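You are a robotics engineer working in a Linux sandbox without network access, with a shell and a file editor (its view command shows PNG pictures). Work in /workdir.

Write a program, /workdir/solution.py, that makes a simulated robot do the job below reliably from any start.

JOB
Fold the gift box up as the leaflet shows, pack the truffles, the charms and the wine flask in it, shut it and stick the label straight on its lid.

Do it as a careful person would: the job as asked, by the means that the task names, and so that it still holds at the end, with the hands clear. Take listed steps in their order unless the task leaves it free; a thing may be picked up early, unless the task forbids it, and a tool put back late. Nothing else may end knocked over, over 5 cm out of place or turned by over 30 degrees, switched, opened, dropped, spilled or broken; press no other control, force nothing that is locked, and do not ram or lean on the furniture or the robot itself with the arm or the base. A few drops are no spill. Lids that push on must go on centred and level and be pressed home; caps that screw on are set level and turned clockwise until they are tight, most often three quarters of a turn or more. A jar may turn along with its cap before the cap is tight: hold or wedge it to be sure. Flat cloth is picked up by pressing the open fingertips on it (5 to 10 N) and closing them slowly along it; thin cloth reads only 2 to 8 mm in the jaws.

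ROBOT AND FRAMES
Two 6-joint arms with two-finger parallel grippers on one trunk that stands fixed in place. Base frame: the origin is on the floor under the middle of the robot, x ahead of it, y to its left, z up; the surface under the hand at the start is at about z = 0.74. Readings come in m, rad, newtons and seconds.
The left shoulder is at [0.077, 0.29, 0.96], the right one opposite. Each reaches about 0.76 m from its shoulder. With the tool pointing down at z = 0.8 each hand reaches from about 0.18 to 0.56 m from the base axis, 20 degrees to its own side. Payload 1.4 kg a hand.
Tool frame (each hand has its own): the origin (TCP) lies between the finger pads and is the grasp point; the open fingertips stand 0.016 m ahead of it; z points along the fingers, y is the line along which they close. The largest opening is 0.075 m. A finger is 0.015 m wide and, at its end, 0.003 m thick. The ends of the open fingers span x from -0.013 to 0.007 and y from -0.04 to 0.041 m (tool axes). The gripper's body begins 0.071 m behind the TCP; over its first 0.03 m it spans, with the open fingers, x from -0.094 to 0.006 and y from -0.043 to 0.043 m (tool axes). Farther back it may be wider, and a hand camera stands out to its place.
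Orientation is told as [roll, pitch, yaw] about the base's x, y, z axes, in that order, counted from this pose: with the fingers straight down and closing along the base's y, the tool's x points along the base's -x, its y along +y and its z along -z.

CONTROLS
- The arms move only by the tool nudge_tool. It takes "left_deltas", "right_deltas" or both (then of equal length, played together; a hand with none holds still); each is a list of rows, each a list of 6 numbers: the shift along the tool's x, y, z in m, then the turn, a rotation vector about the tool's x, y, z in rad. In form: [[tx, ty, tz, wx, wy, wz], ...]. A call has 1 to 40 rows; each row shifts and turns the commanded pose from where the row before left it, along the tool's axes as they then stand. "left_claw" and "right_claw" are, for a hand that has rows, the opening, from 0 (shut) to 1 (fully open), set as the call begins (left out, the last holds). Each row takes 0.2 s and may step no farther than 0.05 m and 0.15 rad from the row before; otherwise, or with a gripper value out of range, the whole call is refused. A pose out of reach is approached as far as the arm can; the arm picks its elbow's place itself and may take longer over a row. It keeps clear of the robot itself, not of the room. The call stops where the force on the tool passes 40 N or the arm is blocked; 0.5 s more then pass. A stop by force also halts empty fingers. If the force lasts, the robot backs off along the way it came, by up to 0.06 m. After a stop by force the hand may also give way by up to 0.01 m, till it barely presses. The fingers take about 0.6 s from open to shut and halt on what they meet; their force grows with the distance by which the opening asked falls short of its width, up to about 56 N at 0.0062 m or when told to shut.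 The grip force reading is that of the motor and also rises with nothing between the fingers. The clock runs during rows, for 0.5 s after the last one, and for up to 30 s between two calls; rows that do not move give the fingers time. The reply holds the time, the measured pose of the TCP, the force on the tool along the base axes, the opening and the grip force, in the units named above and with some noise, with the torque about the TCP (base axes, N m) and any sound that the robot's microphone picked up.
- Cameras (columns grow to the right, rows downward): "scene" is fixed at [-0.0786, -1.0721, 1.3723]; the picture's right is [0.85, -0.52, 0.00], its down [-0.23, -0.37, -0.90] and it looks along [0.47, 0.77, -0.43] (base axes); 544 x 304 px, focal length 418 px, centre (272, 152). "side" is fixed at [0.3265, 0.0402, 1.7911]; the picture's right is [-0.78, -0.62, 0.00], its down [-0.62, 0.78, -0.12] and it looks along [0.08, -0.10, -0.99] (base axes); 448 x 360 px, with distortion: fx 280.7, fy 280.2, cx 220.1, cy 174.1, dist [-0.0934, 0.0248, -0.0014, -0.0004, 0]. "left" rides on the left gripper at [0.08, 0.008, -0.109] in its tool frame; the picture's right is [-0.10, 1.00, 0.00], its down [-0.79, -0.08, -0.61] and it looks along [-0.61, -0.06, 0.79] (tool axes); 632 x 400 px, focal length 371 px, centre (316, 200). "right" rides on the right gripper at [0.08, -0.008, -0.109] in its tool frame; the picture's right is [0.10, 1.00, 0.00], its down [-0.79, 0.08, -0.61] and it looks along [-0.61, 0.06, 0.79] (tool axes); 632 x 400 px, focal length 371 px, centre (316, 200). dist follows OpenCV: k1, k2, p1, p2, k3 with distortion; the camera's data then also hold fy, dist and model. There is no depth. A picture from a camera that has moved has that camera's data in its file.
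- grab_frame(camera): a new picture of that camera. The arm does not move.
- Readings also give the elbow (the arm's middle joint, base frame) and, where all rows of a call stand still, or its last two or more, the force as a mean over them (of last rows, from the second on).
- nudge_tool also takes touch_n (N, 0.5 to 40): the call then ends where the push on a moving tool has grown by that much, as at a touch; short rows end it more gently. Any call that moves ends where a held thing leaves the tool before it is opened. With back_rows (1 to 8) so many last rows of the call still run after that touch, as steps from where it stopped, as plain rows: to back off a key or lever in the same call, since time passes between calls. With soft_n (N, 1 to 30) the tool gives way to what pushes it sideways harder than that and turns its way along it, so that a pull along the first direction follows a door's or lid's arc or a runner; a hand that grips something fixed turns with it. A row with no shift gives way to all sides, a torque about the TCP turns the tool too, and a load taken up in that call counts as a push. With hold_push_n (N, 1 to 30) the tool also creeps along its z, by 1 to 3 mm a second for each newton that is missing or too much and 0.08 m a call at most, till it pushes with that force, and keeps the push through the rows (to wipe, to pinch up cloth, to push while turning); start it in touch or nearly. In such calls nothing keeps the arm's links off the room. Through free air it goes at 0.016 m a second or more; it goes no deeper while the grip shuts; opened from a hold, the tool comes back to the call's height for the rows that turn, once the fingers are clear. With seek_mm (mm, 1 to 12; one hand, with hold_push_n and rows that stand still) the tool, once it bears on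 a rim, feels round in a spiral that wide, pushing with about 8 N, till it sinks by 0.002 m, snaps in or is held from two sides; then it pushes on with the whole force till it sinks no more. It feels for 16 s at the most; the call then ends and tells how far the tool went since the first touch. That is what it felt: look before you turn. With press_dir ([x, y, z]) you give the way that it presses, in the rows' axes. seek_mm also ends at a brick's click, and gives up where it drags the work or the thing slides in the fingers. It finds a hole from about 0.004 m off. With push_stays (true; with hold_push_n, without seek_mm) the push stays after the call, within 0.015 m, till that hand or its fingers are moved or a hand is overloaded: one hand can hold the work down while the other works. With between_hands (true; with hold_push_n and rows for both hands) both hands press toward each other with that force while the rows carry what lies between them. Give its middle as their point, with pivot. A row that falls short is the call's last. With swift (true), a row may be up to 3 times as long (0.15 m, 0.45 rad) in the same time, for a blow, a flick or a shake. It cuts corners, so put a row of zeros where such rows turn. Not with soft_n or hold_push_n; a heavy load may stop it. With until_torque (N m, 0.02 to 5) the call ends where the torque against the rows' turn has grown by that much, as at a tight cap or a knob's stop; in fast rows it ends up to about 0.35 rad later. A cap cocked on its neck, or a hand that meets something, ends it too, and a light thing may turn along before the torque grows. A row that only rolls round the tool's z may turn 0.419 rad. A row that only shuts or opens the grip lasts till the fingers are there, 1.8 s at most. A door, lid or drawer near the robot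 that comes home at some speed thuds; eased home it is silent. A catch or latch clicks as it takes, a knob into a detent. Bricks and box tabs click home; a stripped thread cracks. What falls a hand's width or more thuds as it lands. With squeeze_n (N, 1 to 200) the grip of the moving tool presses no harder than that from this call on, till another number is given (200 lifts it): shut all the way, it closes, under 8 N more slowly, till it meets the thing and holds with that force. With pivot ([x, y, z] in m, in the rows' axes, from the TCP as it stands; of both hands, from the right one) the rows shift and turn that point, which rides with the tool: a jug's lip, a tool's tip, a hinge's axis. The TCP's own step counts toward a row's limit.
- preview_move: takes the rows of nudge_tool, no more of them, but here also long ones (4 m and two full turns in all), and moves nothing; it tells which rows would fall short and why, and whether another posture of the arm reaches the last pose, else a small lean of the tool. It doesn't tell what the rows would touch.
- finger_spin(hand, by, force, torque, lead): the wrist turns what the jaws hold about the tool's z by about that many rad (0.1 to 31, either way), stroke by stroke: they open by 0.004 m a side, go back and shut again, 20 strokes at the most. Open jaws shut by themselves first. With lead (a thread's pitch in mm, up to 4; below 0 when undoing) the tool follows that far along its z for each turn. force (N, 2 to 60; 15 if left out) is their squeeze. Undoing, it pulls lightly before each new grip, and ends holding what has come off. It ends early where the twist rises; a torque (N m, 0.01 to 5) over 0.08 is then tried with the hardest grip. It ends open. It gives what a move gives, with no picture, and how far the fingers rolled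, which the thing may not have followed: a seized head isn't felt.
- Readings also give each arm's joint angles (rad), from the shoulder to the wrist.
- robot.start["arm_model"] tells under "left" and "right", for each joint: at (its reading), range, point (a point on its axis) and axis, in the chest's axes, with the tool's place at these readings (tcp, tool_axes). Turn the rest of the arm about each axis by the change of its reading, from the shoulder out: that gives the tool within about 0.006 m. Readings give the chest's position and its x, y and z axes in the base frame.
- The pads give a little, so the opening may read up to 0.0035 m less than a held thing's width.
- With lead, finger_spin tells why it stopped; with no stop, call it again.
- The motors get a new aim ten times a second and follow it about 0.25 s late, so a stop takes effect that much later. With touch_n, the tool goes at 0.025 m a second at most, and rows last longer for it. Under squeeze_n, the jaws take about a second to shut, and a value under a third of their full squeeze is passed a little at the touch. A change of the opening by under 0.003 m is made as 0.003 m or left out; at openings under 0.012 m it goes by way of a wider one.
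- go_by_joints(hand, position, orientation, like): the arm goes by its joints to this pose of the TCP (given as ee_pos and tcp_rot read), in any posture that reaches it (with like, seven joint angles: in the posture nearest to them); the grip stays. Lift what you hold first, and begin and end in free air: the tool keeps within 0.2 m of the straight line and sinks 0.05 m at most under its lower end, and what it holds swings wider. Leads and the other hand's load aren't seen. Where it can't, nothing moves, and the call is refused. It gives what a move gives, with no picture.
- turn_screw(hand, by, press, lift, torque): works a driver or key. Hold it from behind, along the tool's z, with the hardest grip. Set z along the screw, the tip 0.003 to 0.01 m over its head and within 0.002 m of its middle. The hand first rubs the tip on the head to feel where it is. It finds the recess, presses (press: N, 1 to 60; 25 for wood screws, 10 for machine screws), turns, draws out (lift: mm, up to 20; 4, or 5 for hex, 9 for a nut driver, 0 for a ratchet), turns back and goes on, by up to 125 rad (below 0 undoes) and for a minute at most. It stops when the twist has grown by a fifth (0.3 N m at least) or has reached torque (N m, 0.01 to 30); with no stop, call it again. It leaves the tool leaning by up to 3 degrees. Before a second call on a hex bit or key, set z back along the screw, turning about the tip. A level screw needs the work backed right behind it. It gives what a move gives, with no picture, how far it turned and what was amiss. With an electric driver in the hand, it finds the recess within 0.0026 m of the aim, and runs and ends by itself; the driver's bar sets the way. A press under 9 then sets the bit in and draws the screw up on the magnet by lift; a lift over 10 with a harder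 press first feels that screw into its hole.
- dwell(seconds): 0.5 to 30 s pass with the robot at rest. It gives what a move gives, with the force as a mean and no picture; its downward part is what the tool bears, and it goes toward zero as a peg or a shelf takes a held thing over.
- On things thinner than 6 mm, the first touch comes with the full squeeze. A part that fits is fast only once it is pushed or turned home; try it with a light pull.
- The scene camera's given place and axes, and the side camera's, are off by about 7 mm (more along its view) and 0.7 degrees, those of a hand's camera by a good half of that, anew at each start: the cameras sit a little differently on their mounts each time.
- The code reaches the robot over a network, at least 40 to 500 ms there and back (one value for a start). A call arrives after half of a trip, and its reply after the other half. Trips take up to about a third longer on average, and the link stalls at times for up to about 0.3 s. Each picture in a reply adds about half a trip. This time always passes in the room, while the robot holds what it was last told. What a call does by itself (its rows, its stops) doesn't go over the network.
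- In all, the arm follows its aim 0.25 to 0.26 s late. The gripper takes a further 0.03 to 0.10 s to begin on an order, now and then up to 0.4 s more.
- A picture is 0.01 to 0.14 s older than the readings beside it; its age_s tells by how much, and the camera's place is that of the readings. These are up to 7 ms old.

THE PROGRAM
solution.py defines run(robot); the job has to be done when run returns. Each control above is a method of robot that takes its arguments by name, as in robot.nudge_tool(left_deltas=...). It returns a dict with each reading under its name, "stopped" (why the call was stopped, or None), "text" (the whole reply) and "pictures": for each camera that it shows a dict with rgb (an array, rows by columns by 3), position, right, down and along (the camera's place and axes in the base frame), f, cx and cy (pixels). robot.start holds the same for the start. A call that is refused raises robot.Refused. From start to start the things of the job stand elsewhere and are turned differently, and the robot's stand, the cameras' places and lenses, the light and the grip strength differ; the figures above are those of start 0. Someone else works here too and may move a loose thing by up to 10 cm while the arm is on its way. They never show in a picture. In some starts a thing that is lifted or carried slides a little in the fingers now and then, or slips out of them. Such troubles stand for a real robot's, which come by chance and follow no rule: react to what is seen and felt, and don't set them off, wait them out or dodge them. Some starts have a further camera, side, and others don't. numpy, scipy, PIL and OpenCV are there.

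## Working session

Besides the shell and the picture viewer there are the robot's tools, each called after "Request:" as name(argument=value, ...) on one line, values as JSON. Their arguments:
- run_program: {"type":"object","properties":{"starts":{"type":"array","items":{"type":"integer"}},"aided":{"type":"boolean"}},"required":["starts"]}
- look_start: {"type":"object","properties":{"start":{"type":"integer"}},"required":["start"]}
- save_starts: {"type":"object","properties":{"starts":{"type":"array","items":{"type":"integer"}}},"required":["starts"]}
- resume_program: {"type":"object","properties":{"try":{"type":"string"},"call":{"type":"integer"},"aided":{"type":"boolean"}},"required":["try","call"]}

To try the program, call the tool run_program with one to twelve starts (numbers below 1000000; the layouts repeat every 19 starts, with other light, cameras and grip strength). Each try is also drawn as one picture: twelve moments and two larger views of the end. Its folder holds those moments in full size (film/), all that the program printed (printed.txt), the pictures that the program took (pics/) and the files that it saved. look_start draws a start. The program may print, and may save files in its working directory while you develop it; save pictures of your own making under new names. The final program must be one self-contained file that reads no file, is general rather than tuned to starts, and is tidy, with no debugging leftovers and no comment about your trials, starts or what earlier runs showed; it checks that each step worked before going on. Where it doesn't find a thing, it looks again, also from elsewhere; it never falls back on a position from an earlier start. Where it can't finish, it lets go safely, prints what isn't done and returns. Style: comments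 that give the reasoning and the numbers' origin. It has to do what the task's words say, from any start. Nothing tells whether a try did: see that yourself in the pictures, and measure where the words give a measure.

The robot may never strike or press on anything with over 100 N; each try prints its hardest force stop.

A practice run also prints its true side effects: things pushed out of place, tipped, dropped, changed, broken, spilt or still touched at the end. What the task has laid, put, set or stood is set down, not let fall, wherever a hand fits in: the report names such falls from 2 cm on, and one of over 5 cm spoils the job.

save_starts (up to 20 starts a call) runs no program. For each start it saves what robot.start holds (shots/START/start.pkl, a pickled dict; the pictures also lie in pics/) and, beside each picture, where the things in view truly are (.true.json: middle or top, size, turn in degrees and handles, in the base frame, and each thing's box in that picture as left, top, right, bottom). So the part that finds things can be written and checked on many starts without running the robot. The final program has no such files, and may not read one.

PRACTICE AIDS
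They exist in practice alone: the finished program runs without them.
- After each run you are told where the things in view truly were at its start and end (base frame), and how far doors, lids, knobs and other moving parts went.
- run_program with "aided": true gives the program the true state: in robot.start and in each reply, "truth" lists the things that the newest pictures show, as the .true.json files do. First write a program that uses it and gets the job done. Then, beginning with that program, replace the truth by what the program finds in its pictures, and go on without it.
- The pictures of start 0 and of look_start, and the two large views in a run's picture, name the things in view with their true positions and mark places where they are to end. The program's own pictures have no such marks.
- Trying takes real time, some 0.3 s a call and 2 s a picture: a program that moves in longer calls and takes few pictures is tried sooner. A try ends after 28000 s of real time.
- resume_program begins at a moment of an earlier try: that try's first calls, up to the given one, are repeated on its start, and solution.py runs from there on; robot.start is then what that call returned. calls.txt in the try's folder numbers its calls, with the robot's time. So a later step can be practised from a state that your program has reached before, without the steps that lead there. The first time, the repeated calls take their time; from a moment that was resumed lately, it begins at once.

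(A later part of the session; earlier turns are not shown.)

View /workdir/v/a.png

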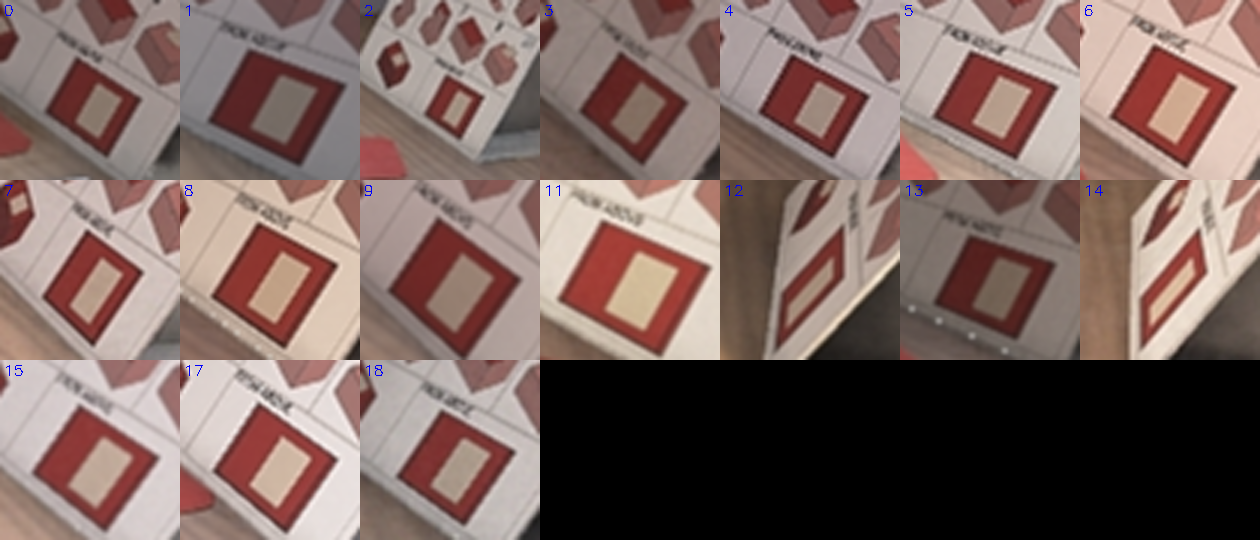

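```bash
cd /workdir; cat tools/fit0.py tools/tips.py tools/cal3.py tools/cal4.py; cat dev/m1.py | head -70; cat runs/012_start7/calls.txt | head -22 | tr '\n' ';'; ls runs/012_start7 runs/011* | head -40
```

```text
from rect import *
from scipy.ndimage import map_coordinates
def redness(rgb):
    f=cv2.GaussianBlur(rgb.astype('f4'),(0,0),.7);return (f[...,0]+f[...,2]-2*f[...,1])/(f.sum(2)+30)
def samples(half,step=.004,z=.0008):
    half=np.array(half)/1000;poly=np.vstack([half,(half*[1,-1])[::-1]])
    P=[];N=[]
    for a,b in zip(poly,np.roll(poly,-1,0)):
        L=np.linalg.norm(b-a)
        if L<.006: continue
        t=(b-a)/L
        for u in np.linspace(.002,L-.002,max(1,int(L/step))): P.append(np.r_[a+t*u,z]);N.append([-t[1],t[0],0])
    return np.array(P),np.array(N)
def proj(p,C): return C[:,:2]/np.maximum(C[:,2:],1e-3)*p['f']+[p['cx']-.5,p['cy']-.5]
def track(p,M,P,N,mask,ranges=(30,20,12,8,5,3,3)):
    red=redness(p['rgb'])
    for r in ranges:
        C=P@M[:3,:3].T+M[:3,3];uv=proj(p,C)
        t=proj(p,C+1e-3*np.cross([0,0,1],N)@M[:3,:3].T)-uv;n=np.c_[t[:,1],-t[:,0]];n/=np.linalg.norm(n,axis=1)[:,None]
        n*=np.sign(((proj(p,C+1e-3*N@M[:3,:3].T)-uv)*n).sum(1))[:,None]
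        s=np.arange(-r-2,r+2.1,.5);S=uv[:,None]+s[None,:,None]*n[:,None]
        v=map_coordinates(red,[S[...,1],S[...,0]],order=1,cval=np.nan);m=map_coordinates(mask,[S[...,1],S[...,0]],order=0,cval=1)
        v[m>0]=np.nan
        g=np.nan_to_num(v[:,:-4]-v[:,4:]);k=g[:,1:-1].argmax(1)+1;i=np.arange(len(k))
        a,b,c=g[i,k-1],g[i,k],g[i,k+1];d=s[2:-2][k]+.5*np.clip(.5*(a-c)/np.minimum(a-2*b+c,-1e-6),-1,1)
        ok=(b>.04)&(C[:,2]>.03)
        tgt=uv+d[:,None]*n
        for it in range(4):
            C=P@M[:3,:3].T+M[:3,3];e=((tgt-proj(p,C))*n).sum(1)
            gC=np.c_[n*p['f']/C[:,2:],-(n*C[:,:2]).sum(1)*p['f']/C[:,2]**2]
            Jm=np.c_[gC,np.cross(C,gC)];w=ok/(1+(e/(r/4))**2)
            x=np.linalg.solve(Jm.T@(Jm*w[:,None])+np.diag([1e3]*3+[1e2]*3),Jm.T@(w*e))
            M=pose(expm(x[3:]),x[:3])@M
    return M,e,ok
def fmask(log,cam):
    a=np.array([redness(l['pic']['rgb']) for l in log if l['cam']==cam]);b=np.array([l['pic']['rgb'][...,0] for l in log if l['cam']==cam])
    m=((np.percentile(b,80,axis=0)<125)).astype('u1');m[335:]=1
    return cv2.dilate(cv2.morphologyEx(m,cv2.MORPH_CLOSE,np.ones((25,25))),np.ones((9,9)))
from rect import *
np.set_printoptions(precision=2,suppress=True,linewidth=170)
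def apex(p,guess):
    x0,y0=int(guess[0])-30,int(guess[1])-30
    w=p['rgb'][y0:y0+70,x0:x0+60,0].astype('f4');w=cv2.resize(cv2.GaussianBlur(w,(0,0),.6),None,fx=4,fy=4,interpolation=cv2.INTER_CUBIC)
    dark=np.percentile(w[-40:],12);bg=np.median(w[:40])
    if bg<dark*1.6+10: return None
    m=(w<(dark+bg)/2).astype('u1');n,lab,st,_=cv2.connectedComponentsWithStats(cv2.morphologyEx(m,cv2.MORPH_OPEN,np.ones((7,7))))
    k=np.bincount(lab[-8:].ravel(),minlength=n)[1:].argmax()+1;ys,xs=np.nonzero(lab==k);top=ys.min()
    if top<4: return None
    return np.array([x0+(xs[(ys>top+4)&(ys<top+12)].mean()+.5)/4,y0+top/4])
if __name__=='__main__':
  ims=[]
  for h in('left','right'):
    A=[]
    for s in range(19):
        d=pickle.load(open(f'shots/{s}/start.pkl','rb'));p=d['pictures'][h]
        X=inv(pose(rot(d[h+'_tcp_rot']),d[h+'_ee_pos']))@camT(p);r=[]
        for sg in(-1,1):
            c=(inv(X)@[.005,sg*.0385,.016,1])[:3];g=c[:2]/c[2]*p['f']+[316,200];a=apex(p,g)
            if a is not None: r.append(np.r_[(a-[316,200])/p['f'],1])
            if s<10:
                im=cv2.resize(p['rgb'][int(g[1])-20:int(g[1])+20,int(g[0])-20:int(g[0])+20],None,fx=4,fy=4,interpolation=cv2.INTER_CUBIC)
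                if a is not None: cv2.circle(im,tuple(((a-g.astype(int)+20)*4).astype(int)),2,(0,255,0),-1)
                ims.append(im)
        if len(r)==2:
            ra,rb=[X[:3,:3]@v for v in r];t=np.linalg.lstsq(np.c_[-ra,rb],[0,.077,0],rcond=None)[0]
            mid=X[:3,3]+(ra*t[0]+rb*t[1])/2;A.append(mid*1e3)
    A=np.array(A);print(h,X[:3,3]*1e3,X[:3,:3].round(4).tolist(),len(A),np.median(A,0),A.std(0));print(A.T)
  cv2.imwrite('v/a.png',np.vstack([np.hstack(ims[i:i+10]) for i in range(0,40,10)])[...,::-1])
from cal2 import *
import os
if not os.path.exists('v/lin.pkl'):
  Z=[]
  for s,h,c,O in S:
    x0,_,_=fit(h,c,O,lambda o,x:0,0,1)
    for o in O:
        def f(x):
            X=pose(expm(x[9:12])@o['Xg'][:3,:3],o['Xg'][:3,3]+x[6:9]);B=o['B']@pose(expm(x[15:18]),x[12:15])
            T=c.fk(o['q']+x[:6])@o['E'];E=inv(T@X)@B@inv(o['M'])
            return np.r_[E[:3,3],logm(E[:3,:3]),(B@inv(o['M'])@inv(X)@[0,0,.016,1]-T@[0,0,.016,1])[:3]*1e3]
        r=f(x0);o['Jx']=np.array([(f(x0+1e-5*e)-r)/1e-5 for e in np.eye(18)]).T;o['r0']=r-o['Jx']@x0
        o['Jq']=c.fk(o['q'],True)[1];o['RT']=o['Tr'][:3,:3]
    Z.append([{k:o[k] for k in('W','F','q','dq','sg','Jx','r0','Jq','RT','last','h')} for o in O])
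  pickle.dump(Z,open('v/lin.pkl','wb'))
Z=pickle.load(open('v/lin.pkl','rb'))
pri=np.r_[[.07]*6,[.005]*3,[.007]*3,.001,.001,.0003,1e-4,1e-4,.003]
def lin(name,shared,own=lambda o:np.zeros((6,0)),show=0):
    ns=shared(Z[0][0]).shape[1];no=18+own(Z[0][0]).shape[1];N=6*no+ns;A=[];b=[];At=[];bt=[]
    for i,O in enumerate(Z):
        for o in O:
            a=np.zeros((9,N));a[:,i*no:i*no+18]=o['Jx'];a[:,i*no+18:(i+1)*no]=o['Jx'][:,:6]@own(o);a[:,6*no:]=o['Jx'][:,:6]@shared(o)
            A.append(o['W']@a[:6]);b.append(o['W']@o['r0'][:6]);At.append(a);bt.append(o['r0'])
    A=np.vstack(A);b=np.concatenate(b);P=np.diag(1/np.r_[np.tile(np.r_[pri,[.1]*(no-18)],6),[.3]*ns]);w=np.ones(len(b))
    for it in range(5):
        H=A.T@(A*w[:,None])+P@P;x=-np.linalg.solve(H,A.T@(w*b));r=A@x+b;w=1/np.sqrt(1+(r/2)**2)
    t=np.array(At)@x+np.array(bt)
    print(name,'chi %.2f'%r.std(),'tip',t[:,6:].std(0),'mad',np.median(abs(t[:,6:]),0)*1.48,'\n    shared',np.degrees(x[6*no:]),'+-',np.degrees(np.sqrt(np.diag(np.linalg.inv(H)))[6*no:]))
    if show: print(np.degrees(x[:6*no].reshape(6,no)[:,np.r_[:6,18:no]]));print(x[:6*no].reshape(6,no)[:,6:9]*1e3,np.degrees(x[:6*no].reshape(6,no)[:,9:12]))
    return t
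def cols(*l):
    M=np.zeros((6,len(l)))
    for k,(j,v) in enumerate(l): M[j,k]=v
    return M
G=lambda o:cols((1,o['F'][0,1]),(1,o['F'][1,1]),(1,o['F'][3,1]),(2,o['F'][1,2]),(2,o['F'][3,2]),(3,o['F'][3,3]),(4,o['F'][4,4]),(5,o['F'][5,5]))
if __name__=='__main__':
  lin('none',lambda o:np.zeros((6,0)))
  lin('grav',G)
  lin('grav+sg',lambda o:np.c_[G(o),np.diag(o['sg'])])
  lin('grav+dq',lambda o:np.c_[G(o),np.diag(o['dq']/.01)])
  t=lin('grav+sg+sign',lambda o:np.c_[G(o),np.diag(o['sg']),cols((3,np.tanh(o['F'][3,3]/.01)),(4,np.tanh(o['F'][4,4]/.01)),(5,np.tanh(o['F'][5,5]/.01)))],show=1)
  lin('+ownscale',lambda o:np.c_[G(o),np.diag(o['sg'])],lambda o:np.diag(o['q']-[.2,1,1,1,1.5,0]),show=1)
  print(t[:22,6:].T)
  print(np.array([np.sqrt(np.diag(np.linalg.inv(o['W'].T@o['W'])))*1e3 for o in Z[0]])[:8])
from cal2 import *
np.set_printoptions(precision=1,suppress=True,linewidth=190,floatmode='fixed')
TA=[];DQ=[]
for s,h,c,O in S:
    X=L[s]['X'][h];A=[o for o in L[s]['O'] if o['h']==h and o['tag']!='free']
    for o in O+A:
        Tr=pose(rot(o['last'][h+'_tcp_rot']),o['last'][h+'_ee_pos'])
        qc=c.ik(o['cmd'],o['q'])[0];qr=c.ik(Tr,o['q'])[0];Jm=c.fk(qr,True)[1]
        o['tau']=Jm.T@np.r_[o['last'][h+'_force'],o['last'][h+'_moment']];o['d']=qr-qc;TA.append(o['tau']);DQ.append(o['d']);o['Tr']=Tr
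    if (s,h) not in((7,'left'),(7,'right'),(2,'left')): continue
    print(s,h);b=None
    for o in A:
        Bi=inv(o['B']);tp=np.array([0,0,.016,1]);v=np.r_[(Bi@o['cmd']@tp)[:3],(Bi@o['Tr']@tp)[:3],(inv(o['M'])@inv(X)@tp)[:3]]*1e3
        if b is None: b=v-np.tile([0,0,10],3)
        print(o['tag'],'cmd',(v-b)[:3],'read',(v-b)[3:6],'true',(v-b)[6:],'F',Bi[:3,:3]@o['last'][h+'_force'],'tau',o['tau'],'dq',o['d']*1e3)
TA=np.array(TA);DQ=np.array(DQ)
for j in range(6):
    k=np.polyfit(DQ[:,j],TA[:,j],1);print(j,k,'res %.2f sd %.2f'%((TA[:,j]-np.polyval(k,DQ[:,j])).std(),TA[:,j].std()))
import json
from scipy.ndimage import map_coordinates
from scipy.optimize import least_squares
np.set_printoptions(precision=1,floatmode='fixed',suppress=True,linewidth=170)
import sys;sys.path.insert(0,'/workdir/tools')
from fit0 import samples,track,redness,camT,boxT
from tips import apex
np.set_printoptions(precision=1,floatmode='fixed',suppress=True,linewidth=170)
BP,BN=samples(json.load(open('/workdir/tools/half.json')))
LOG=open('dbg.txt','w')
def dbg(*a): print(*a,file=LOG,flush=True)
def tr(p): return pose(np.eye(3),p)
SHORT={'front wall':'F','back wall':'B','lid':'L','tuck flap':'T'}
for s_ in('left','right'):
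    for n_,k_ in(('front ear','fe'),('back ear','be'),('outer wall','o'),('wall top','t'),('inner wall','i'),('lid wing','w')): SHORT[s_+' '+n_]=s_[0]+k_
def angles(r):
    o=[]
    for t in r.get('truth') or []:
        n=t['name'][9:]
        if n in SHORT and abs(t['now'])>.9: o.append('%s=%.0f'%(SHORT[n],t['now']))
        if t['name']=='gift box': o.append('box(%.0f %.0f %.0f y%.0f t%.0f)'%(*np.array(t['centre'])*1e3,t['yaw']+90,t['tilt']))
    return ' '.join(sorted(o))
class Rig2(Rig):
    def setup(s):
        s.off={h:np.zeros(6) for h in s.cmd};s.X={};s.model=s.robot.start['arm_model'];s.loc={h:np.zeros(3) for h in s.cmd};s.B=boxT(s.robot.start['truth'])
        park={'left':pose(rot([0,0,0]),[.25,.33,.95]),'right':pose(rot([0,0,0]),[.25,-.33,.95])};s.move(park)
        for h,sg in(('left',1),('right',-1)):
            D=[]
            for k,(p,yaw,pit) in enumerate((([-.03,0,.09],0,-.1),([-.04,sg*.1,.12],-sg*.6,0),([-.07,0,.15],0,0),([-.02,sg*.12,.1],-sg*1.2,0))):
                s.move({h:s.B@pose(Rz(yaw)@Ry(pit)@R0,p)},still=2);pic=s.snap(h);X=inv(s.read(h))@camT(pic)
                if k==0:
                    w=s.last[h+'_width']/2+.00175;r=[]
                    for g in(-1,1):
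                        c=(inv(X)@[.006,g*w,.0153,1])[:3];a=apex(pic,c[:2]/c[2]*pic['f']+[316,200]);r.append(X[:3,:3]@np.r_[(a-[316,200])/pic['f'],1])
                    t=np.linalg.lstsq(np.c_[-r[0],r[1]],[0,2*w,0],rcond=None)[0]
                    s.X[h]=pose(X[:3,:3],np.array([.006,0,.0153])-(r[0]*t[0]+r[1]*t[1])/2)
                D.append((s.q(h),s.read(h),s.B@inv(s.see(h,pic))))
            c=s.chain[h]
            def res(x): return np.r_[np.ravel([np.r_[(E:=inv(T)@c.fk(q+x)@inv(c.fk(q))@Tr)[:3,3]/.001,logm(E[:3,:3])/.008] for q,Tr,T in D]),x/.03]
            s.off[h]=least_squares(res,np.zeros(6)).x;dbg(h,'offs',np.degrees(s.off[h]),res(s.off[h])[:24].reshape(4,6)[:,:3].ravel())
            s.move({h:park[h]})
    def fmask(s,h,pic):
        m=np.zeros((400,632),'u1');w=s.last[h+'_width']/2
        for g in(-1,1):
            P=np.array([[x,g*(w+y),z,1] for x,z,ys in((6,16,2),(-6,16,2),(6,-20,17),(6,-54,30),(-37,-21,17),(-92,-46,30)) for y in(0,ys/1e3) for x,z in((x/1e3,z/1e3),)])@inv(s.X[h]).T
            cv2.fillConvexPoly(m,cv2.convexHull((P[:,:2]/P[:,2:3]*pic['f']+[316,200]).astype('i4')),1)
        m[315:]=1;return cv2.dilate(m,np.ones((11,11)))
    def see(s,h,pic):
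        M,e,ok=track(pic,inv(s.true(h)@s.X[h])@s.B,BP,BN,s.fmask(h,pic));dbg('  see',ok.sum(),'%.2f'%np.median(abs(e[ok])))
        return s.X[h]@M
    def true(s,h):
        c=s.chain[h];q=s.q(h);return tr(s.loc[h])@c.fk(q+s.off[h])@inv(c.fk(q))@s.read(h)
    def tocmd(s,h,G):
        c=s.chain[h];q,e=c.ik(tr(-s.loc[h])@G,s.q(h)+s.off[h])
        if e>1e-3: dbg('UNREACH',h,'%.3f'%e,np.degrees(q))
        return c.fk(q-s.off[h])
    def tip(s,h,pt=(0,0,.016)): return (inv(s.B)@s.true(h)@np.r_[pt,1])[:3]*1e3
    def go(s,tag='',pt=(0,0,.016),**k):
        """hand=(R, tip position in mm), box frame"""
        G={h:s.tocmd(h,s.B@pose(k[h][0],np.array(k.pop(h)[1])/1e3)@tr(-np.array(pt))) for h in('left','right') if h in k}
        r=s.move(G,**k)
        dbg(tag,*[f"{h[0]} {s.tip(h,pt)} F{np.array(r[h+'_force'])}" for h in G],angles(r));return r
    def save(s,name='state'): pickle.dump({k:v for k,v in s.__dict__.items() if k not in('robot','log','chain')},open(name+'.pkl','wb'));dbg('SAVED',name,'at call',s.robot._n)
    def load(s,f):
        s.__dict__.update(pickle.load(open(f,'rb')));s.chain={h:Chain(s.model[h]) for h in s.cmd}
1 2.1 s nudge_tool;2 4.9 s nudge_tool;3 5.1 s grab_frame;4 7.3 s nudge_tool;5 7.5 s grab_frame;6 9.9 s nudge_tool;7 10.1 s grab_frame;8 13.3 s nudge_tool;9 13.5 s grab_frame;10 15.8 s nudge_tool;11 18.9 s nudge_tool;12 19.1 s grab_frame;13 21.4 s nudge_tool;14 21.6 s grab_frame;15 23.8 s nudge_tool;16 24.0 s grab_frame;17 27.2 s nudge_tool;18 27.4 s grab_frame;19 30.7 s nudge_tool;20 33.0 s nudge_tool;21 35.5 s nudge_tool;22 35.6 s grab_frame;runs/011_start2:
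D.pkl
calls.txt
dbg.txt
film
film.png
pics
printed.txt
solution.py

runs/012_start7:
D.pkl
calls.txt
dbg.txt
film
film.png
pics
printed.txt
solution.py
state.pkl
```

```bash
cd /workdir && ls && wc -l src/* dev/* tools/* && cat src/a_geom.py
```

```text
__pycache__
dev
pics
runs
shots
solution.py
src
start0
tools
v
    159 src/a_geom.py
    150 src/b_arm.py
     66 src/x_dev.py
      0 dev/__pycache__
     24 dev/e1.py
     17 dev/e2.py
     16 dev/e3.py
     17 dev/e4.py
     22 dev/e5.py
     22 dev/e6.py
     24 dev/e7.py
     24 dev/e8.py
     18 dev/e9.py
     20 dev/f1.py
     10 dev/f2.py
     25 dev/f3.py
     14 dev/f4.py
     17 dev/f5.py
     21 dev/f6.py
      5 dev/g1.py
     17 dev/g2.py
      4 dev/g3.py
      3 dev/g4.py
      5 dev/g5.py
     10 dev/g6.py
     14 dev/g7.py
     33 dev/k0.py
     30 dev/m0.py
     65 dev/m1.py
     16 dev/m2.py
    260 dev/steps.py
      0 tools/__pycache__
     22 tools/cal1.py
     45 tools/cal2.py
     44 tools/cal3.py
     18 tools/cal4.py
     74 tools/chk.py
     38 tools/fit0.py
      1 tools/half.json
     22 tools/kin.py
      2 tools/l.sh
      2 tools/last.sh
     21 tools/layouts.py
      3 tools/mk.sh
      7 tools/mkstate.py
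     17 tools/mont.py
     22 tools/mos.py
     14 tools/rect.py
     25 tools/selfcol.py
     30 tools/tips.py
      7 tools/up.py
   1542 totalwc: dev/__pycache__: Is a directory
wc: tools/__pycache__: Is a directory
```

```bash
cd /workdir && cat src/b_arm.py && cat src/x_dev.py && cat tools/mk.sh tools/l.sh tools/last.sh
```

```text
# ---------------------------------------------------------------- moving the arms

# Joint stiffness in N mm/rad: the motors' gains (from the lag of the readings
# under load), less a quarter for the links' own flex.
STIFFNESS = 0.75e3 * np.array([300, 330, 400, 17, 14, 10.0])


class Way:
    """A waypoint: the tool's point `point` is at p, and exerts `force` (N) there.

    `step` is the travel per row of 0.2 s on the way to it, `rest` the rows spent there.
    """

    def __init__(self, R, p, point=TIP, force=(0, 0, 0), step=40.0, rest=0):
        self.R, self.p = R, np.array(p, float)
        self.point, self.force = np.array(point, float), np.array(force, float)
        self.step, self.rest = step, rest

    def pose(self):
        return pose(self.R, self.p - self.R @ self.point)

    def within(self, frame):
        R = frame[:3, :3]
        return Way(R @ self.R, apply(frame, self.p), self.point, R @ self.force,
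                   self.step, self.rest)

    def rows_from(self, last):
        travel = np.linalg.norm(self.p - apply(last.pose(), self.point))
        turn = np.linalg.norm(logm(last.R.T @ self.R))
        load = np.linalg.norm(self.force - last.force)
        return max(1, int(np.ceil(max(travel / self.step, turn / 0.125, load / 8) - 1e-6)))

    def blend(self, last, t):
        start = apply(last.pose(), self.point)
        return Way(last.R @ expm(t * logm(last.R.T @ self.R)), start + t * (self.p - start),
                   self.point, last.force + t * (self.force - last.force))


class Arm:
    """One arm: what it was told, what it reads and where it truly is."""

    def __init__(self, side, reply):
        self.side, self.name = side, NAME[side]
        chest = pose(np.array(reply["chest axes"]).T, 1e3 * np.array(reply["chest position"]))
        self.chain = Chain(reply["arm_model"][self.name], chest)
        self.offsets = np.zeros(6)      # true joint angles less the readings
        self.shift = np.zeros(3)        # what is left over near the present work
        self.mount = None               # the hand camera's pose in the tool frame
        self.update(reply)
        self.rebase()

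    def update(self, reply):
        R = Rotation.from_euler("xyz", reply[self.name + "_tcp_rot"]).as_matrix()
        self.read = pose(R @ FINGERS_DOWN, 1e3 * np.array(reply[self.name + "_ee_pos"]))
        self.q = np.array(reply[self.name + "_joint angles"])[Chain.JOINTS]
        self.width = 1e3 * reply[self.name + "_width"]
        self.felt = np.array(reply[self.name + "_force"])

    def rebase(self):
        """After a stop the robot counts its rows from where the tool has got to."""
        self.told, self.q_told = self.read, self.q + self.offsets
        T = self.true()
        self.way = Way(T[:3, :3], apply(T, TIP))

    def true(self):
        T = self.chain.forward(self.q + self.offsets)[0]
        return pose(None, self.shift) @ T @ inv(self.chain.forward(self.q)[0]) @ self.read

    def command(self, way):
        """The pose to ask for: the soft joints must be aimed past a point to push on it."""
        q, _ = self.chain.inverse(pose(None, -self.shift) @ way.pose(), self.q_told)
        self.q_told = q
        wrench = np.r_[way.force, np.cross(way.R @ way.point, way.force)]
        q = q + self.chain.forward(q)[1].T @ wrench / STIFFNESS
        return self.chain.forward(q - self.offsets)[0]


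class Rig:
    """Plays lists of waypoints on one arm or both."""

    def __init__(self, robot):
        self.robot = robot
        self.arm = {s: Arm(s, robot.start) for s in NAME}

    def call(self, tool, **arguments):
        reply = getattr(self.robot, tool)(**arguments)
        for arm in self.arm.values():
            arm.update(reply)
        return reply

    def play(self, paths, frame=np.eye(4), opening=None, **options):
        """Moves through paths = {side: [Way, ...]}; tells whether nothing stopped it.

        Two paths run in step, waypoint by waypoint. `opening` = {side: mm} is set first.
        """
        poses = {s: [self.arm[s].told] for s in paths}
        for k in range(max(map(len, paths.values()))):
            ways = {s: path[k].within(frame) if k < len(path) else self.arm[s].way
                    for s, path in paths.items()}
            n = max(way.rows_from(self.arm[s].way) for s, way in ways.items())
            rest = max(path[k].rest for path in paths.values() if k < len(path))
            for s, way in ways.items():
                arm = self.arm[s]
                poses[s] += [arm.command(way.blend(arm.way, (i + 1) / n)) for i in range(n)]
                poses[s] += [poses[s][-1]] * rest
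                arm.way = way
        rows = self._rows(poses)
        for s, width in (opening or {}).items():
            options[NAME[s] + "_claw"] = float(np.clip(width / OPENING, 0, 1))
        for first in range(0, len(rows[next(iter(paths))]), 40):
            deltas = {NAME[s] + "_deltas": rows[s][first:first + 40] for s in paths}
            reply = self.call("nudge_tool", **deltas, **options)
            short = [s for s in paths if NAME[s] + " hand out of reach" in reply["text"]]
            if reply["stopped"] or short:
                for s in paths:
                    if reply["stopped"] or s in short:
                        self.arm[s].rebase()
                    else:
                        self.arm[s].told = self._after(poses[s][0], rows[s][:first + 40])
                return False
        for s in paths:
            self.arm[s].told = poses[s][-1]
        return True

    @staticmethod
    def _rows(poses):
        """Steps between successive poses, split where one is too long for a row."""
        rows = {s: [] for s in poses}
        for k in range(1, len(next(iter(poses.values())))):
            steps = {s: inv(p[k - 1]) @ p[k] for s, p in poses.items()}
            n = max(1 + int(max(np.linalg.norm(d[:3, 3]) / 49,
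                                np.linalg.norm(logm(d[:3, :3])) / 0.148))
                    for d in steps.values())
            for s, d in steps.items():
                turn = logm(d[:3, :3]) / n
                rows[s] += [[*map(float, expm(-turn * i) @ d[:3, 3] / n / 1e3), *map(float, turn)]
                            for i in range(n)]
        return rows

    @staticmethod
    def _after(T, rows):
        for row in rows:
            T = T @ pose(expm(row[3:]), 1e3 * np.array(row[:3]))
        return T

    def move(self, side, ways, frame=np.eye(4), opening=None, **options):
        opening = None if opening is None else {side: opening}
        return self.play({side: ways}, frame, opening, **options)

import pickle,sys
np.set_printoptions(precision=1,floatmode='fixed',suppress=True,linewidth=170)
LOG=open('dbg.txt','w')
def dbg(*a): print(*a,file=LOG,flush=True)
SHORT={'front wall':('F','front'),'back wall':('B','back'),'lid':('L','lid'),'tuck flap':('T','tuck')}
for s_ in NAME:
    for n_,k_,p_ in(('front ear','fe','front ear'),('back ear','be','back ear'),('outer wall','o','outer'),('wall top','t','top'),('inner wall','i','inner'),('lid wing','w','wing')): SHORT[NAME[s_]+' '+n_]=(NAME[s_][0]+k_,(p_,s_))
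def truth_text(tr):
    o=[]
    for t in tr or []:
        n=t['name'][9:]
        if n in SHORT and abs(t['now'])>1.9: o.append('%s=%.0f'%(SHORT[n][0],t['now']))
        if t['name']=='gift box': o.append('box(%.0f %.0f %.0f y%.0f t%.0f)'%(*np.array(t['centre'])*1e3,t['yaw']+90,t['tilt']))
    return ' '.join(sorted(o))
def truth_box(tr):
    T={t['name']:t for t in tr};b=T.get('gift box') or dict(centre=[.344,.004],yaw=-80);return planar(b['centre'][0]*1e3,b['centre'][1]*1e3,b['yaw']+90)
class Abort(Exception): pass
def run(robot):
    try: main(robot)
    except Abort: pass
class Dev(Rig):
    lax=False
    """truth-driven rig for experiments"""
    def __init__(s,robot,f=None,base=19):
        s.base=base
        s.robot=robot;s.truth=robot.start.get('truth');s.ang={}
        if f and f.startswith('cal'):
            st=pickle.load(open('/workdir/v/state%s.pkl'%f[3:],'rb'));r=dict(robot.start);r['arm_model']=st['model'];s.arm={k:Arm(k,r) for k in NAME}
            for k,a in s.arm.items():
                a.offsets=st['off'][a.name];a.mount=pose(st['X'][a.name][:3,:3],st['X'][a.name][:3,3]*1e3);a.rebase();c=st['cmd'][a.name];a.told=pose(c[:3,:3],c[:3,3]*1e3)
        elif f: s.arm=pickle.load(open('/workdir/runs/%s.pkl'%f,'rb'));s.arm={k:s.unp(v) for k,v in s.arm.items()}
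        s.B=truth_box(s.truth)
    def unp(s,d):
        a=Arm.__new__(Arm);a.__dict__.update(d);c=Chain.__new__(Chain);c.__dict__.update(d['chain']);a.chain=c;w=Way.__new__(Way);w.__dict__.update(d['way']);a.way=w;return a
    def save(s,name):
        pickle.dump({k:dict(a.__dict__,chain=a.chain.__dict__,way=a.way.__dict__) for k,a in s.arm.items()},open(name+'.pkl','wb'));dbg('SAVED',name,'call',s.base+s.robot._n-1)
    def call(s,tool,**k):
        r=Rig.call(s,tool,**k) if tool!='grab_frame' else s.robot.grab_frame(**k)
        s.truth=r.get('truth') or s.truth;s.reply=r
        for t in s.truth:
            if t['name'][9:] in SHORT: s.ang[SHORT[t['name'][9:]][0]]=t['now']
        ex=[l for l in r['text'].split('\n') if not l.startswith(('left_','right_','chest','time_s','left joints','right joints','stops so far'))]
        if ex and tool!='grab_frame': dbg('   !!',' '.join(ex)[:230])
        return r
    def snap(s,c='scene'): return s.call('grab_frame',camera=c)['pictures'][c]
    def rebox(s): s.B=truth_box(s.truth)
    def tip(s,k,pt=None): return apply(inv(s.B)@s.arm[k].true(),s.arm[k].way.point if pt is None else pt)
    def go(s,tag,k,ways,opening=None,**o):
        P=k if isinstance(k,dict) else {k:ways if isinstance(ways,list) else [ways]}
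        ok=s.play(P,s.B,opening if isinstance(opening,dict) or opening is None else {k:opening},**o)
        if not ok and 'held thing' in str(s.reply['stopped']): ok=s.play({h:p[-1:] for h,p in P.items()},s.B,**o)
        if tag is not None: dbg(tag,*['%s %s F%s w%.0f'%('LR'[h<0],s.tip(h),(s.B[:3,:3].T@s.arm[h].felt).round().astype(int),s.arm[h].width) for h in P],truth_text(s.truth))
        if not ok and not s.lax: dbg('ABORT');s.snap();raise Abort
        return ok
    def touch(s,k,R,xy,z0=0,pt=TIP,F=10):
        """press on a known height and correct the arm's z; k may be a dict side->(R,xy,pt)"""
        D=k if isinstance(k,dict) else {k:(R,xy,pt)}
        for i in range(3):
            s.go(None,{k:[Way(R,(*xy,z0+4),pt,step=12),Way(R,(*xy,z0),pt,(0,0,-F),step=4,rest=2)] for k,(R,xy,pt) in D.items()},None);ok=True
            for k in D:
                a=s.arm[k];T=a.true();low=min(apply(T,(x,g*(a.width/2+y),16))[2] for x in(-6,5.5) for g in(-1,1) for y in(0,2.5))-TABLE_Z
                dz=z0-low-.13*max(a.felt[2],0)
                if a.felt[2]<4: dz+=1;ok=False
                a.shift[2]+=dz;dbg('  touch',k,'dz %.1f Fz %.1f'%(dz,a.felt[2]))
            if ok: break
#!/bin/sh
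# mk.sh experiment.py  -> solution.py
cd /workdir; cat src/a_geom.py src/b_arm.py src/x_dev.py "$@" > solution.py; python3 -m py_compile solution.py
#!/bin/sh
/workdir/tools/last.sh 260 | grep -v '^ \+[LR] ' | sed -E 's/ [lr](fe|be|o|t|i)=(8[6-9]|9[0-4])//g; s/ ?\b[BF]=(8[89]|9[01])//g; s/\[ +/[/g; s/  +/ /g' | cut -c1-${1:-170}
#!/bin/sh
cd /workdir; d=$(ls -d runs/*|tail -1); echo $d; cut -c1-${1:-200} $d/dbg.txt; ls $d/pics 2>/dev/null | grep png | tr '\n' ' '; grep -v '^truly' $d/printed.txt 2>/dev/null | tail -5
```

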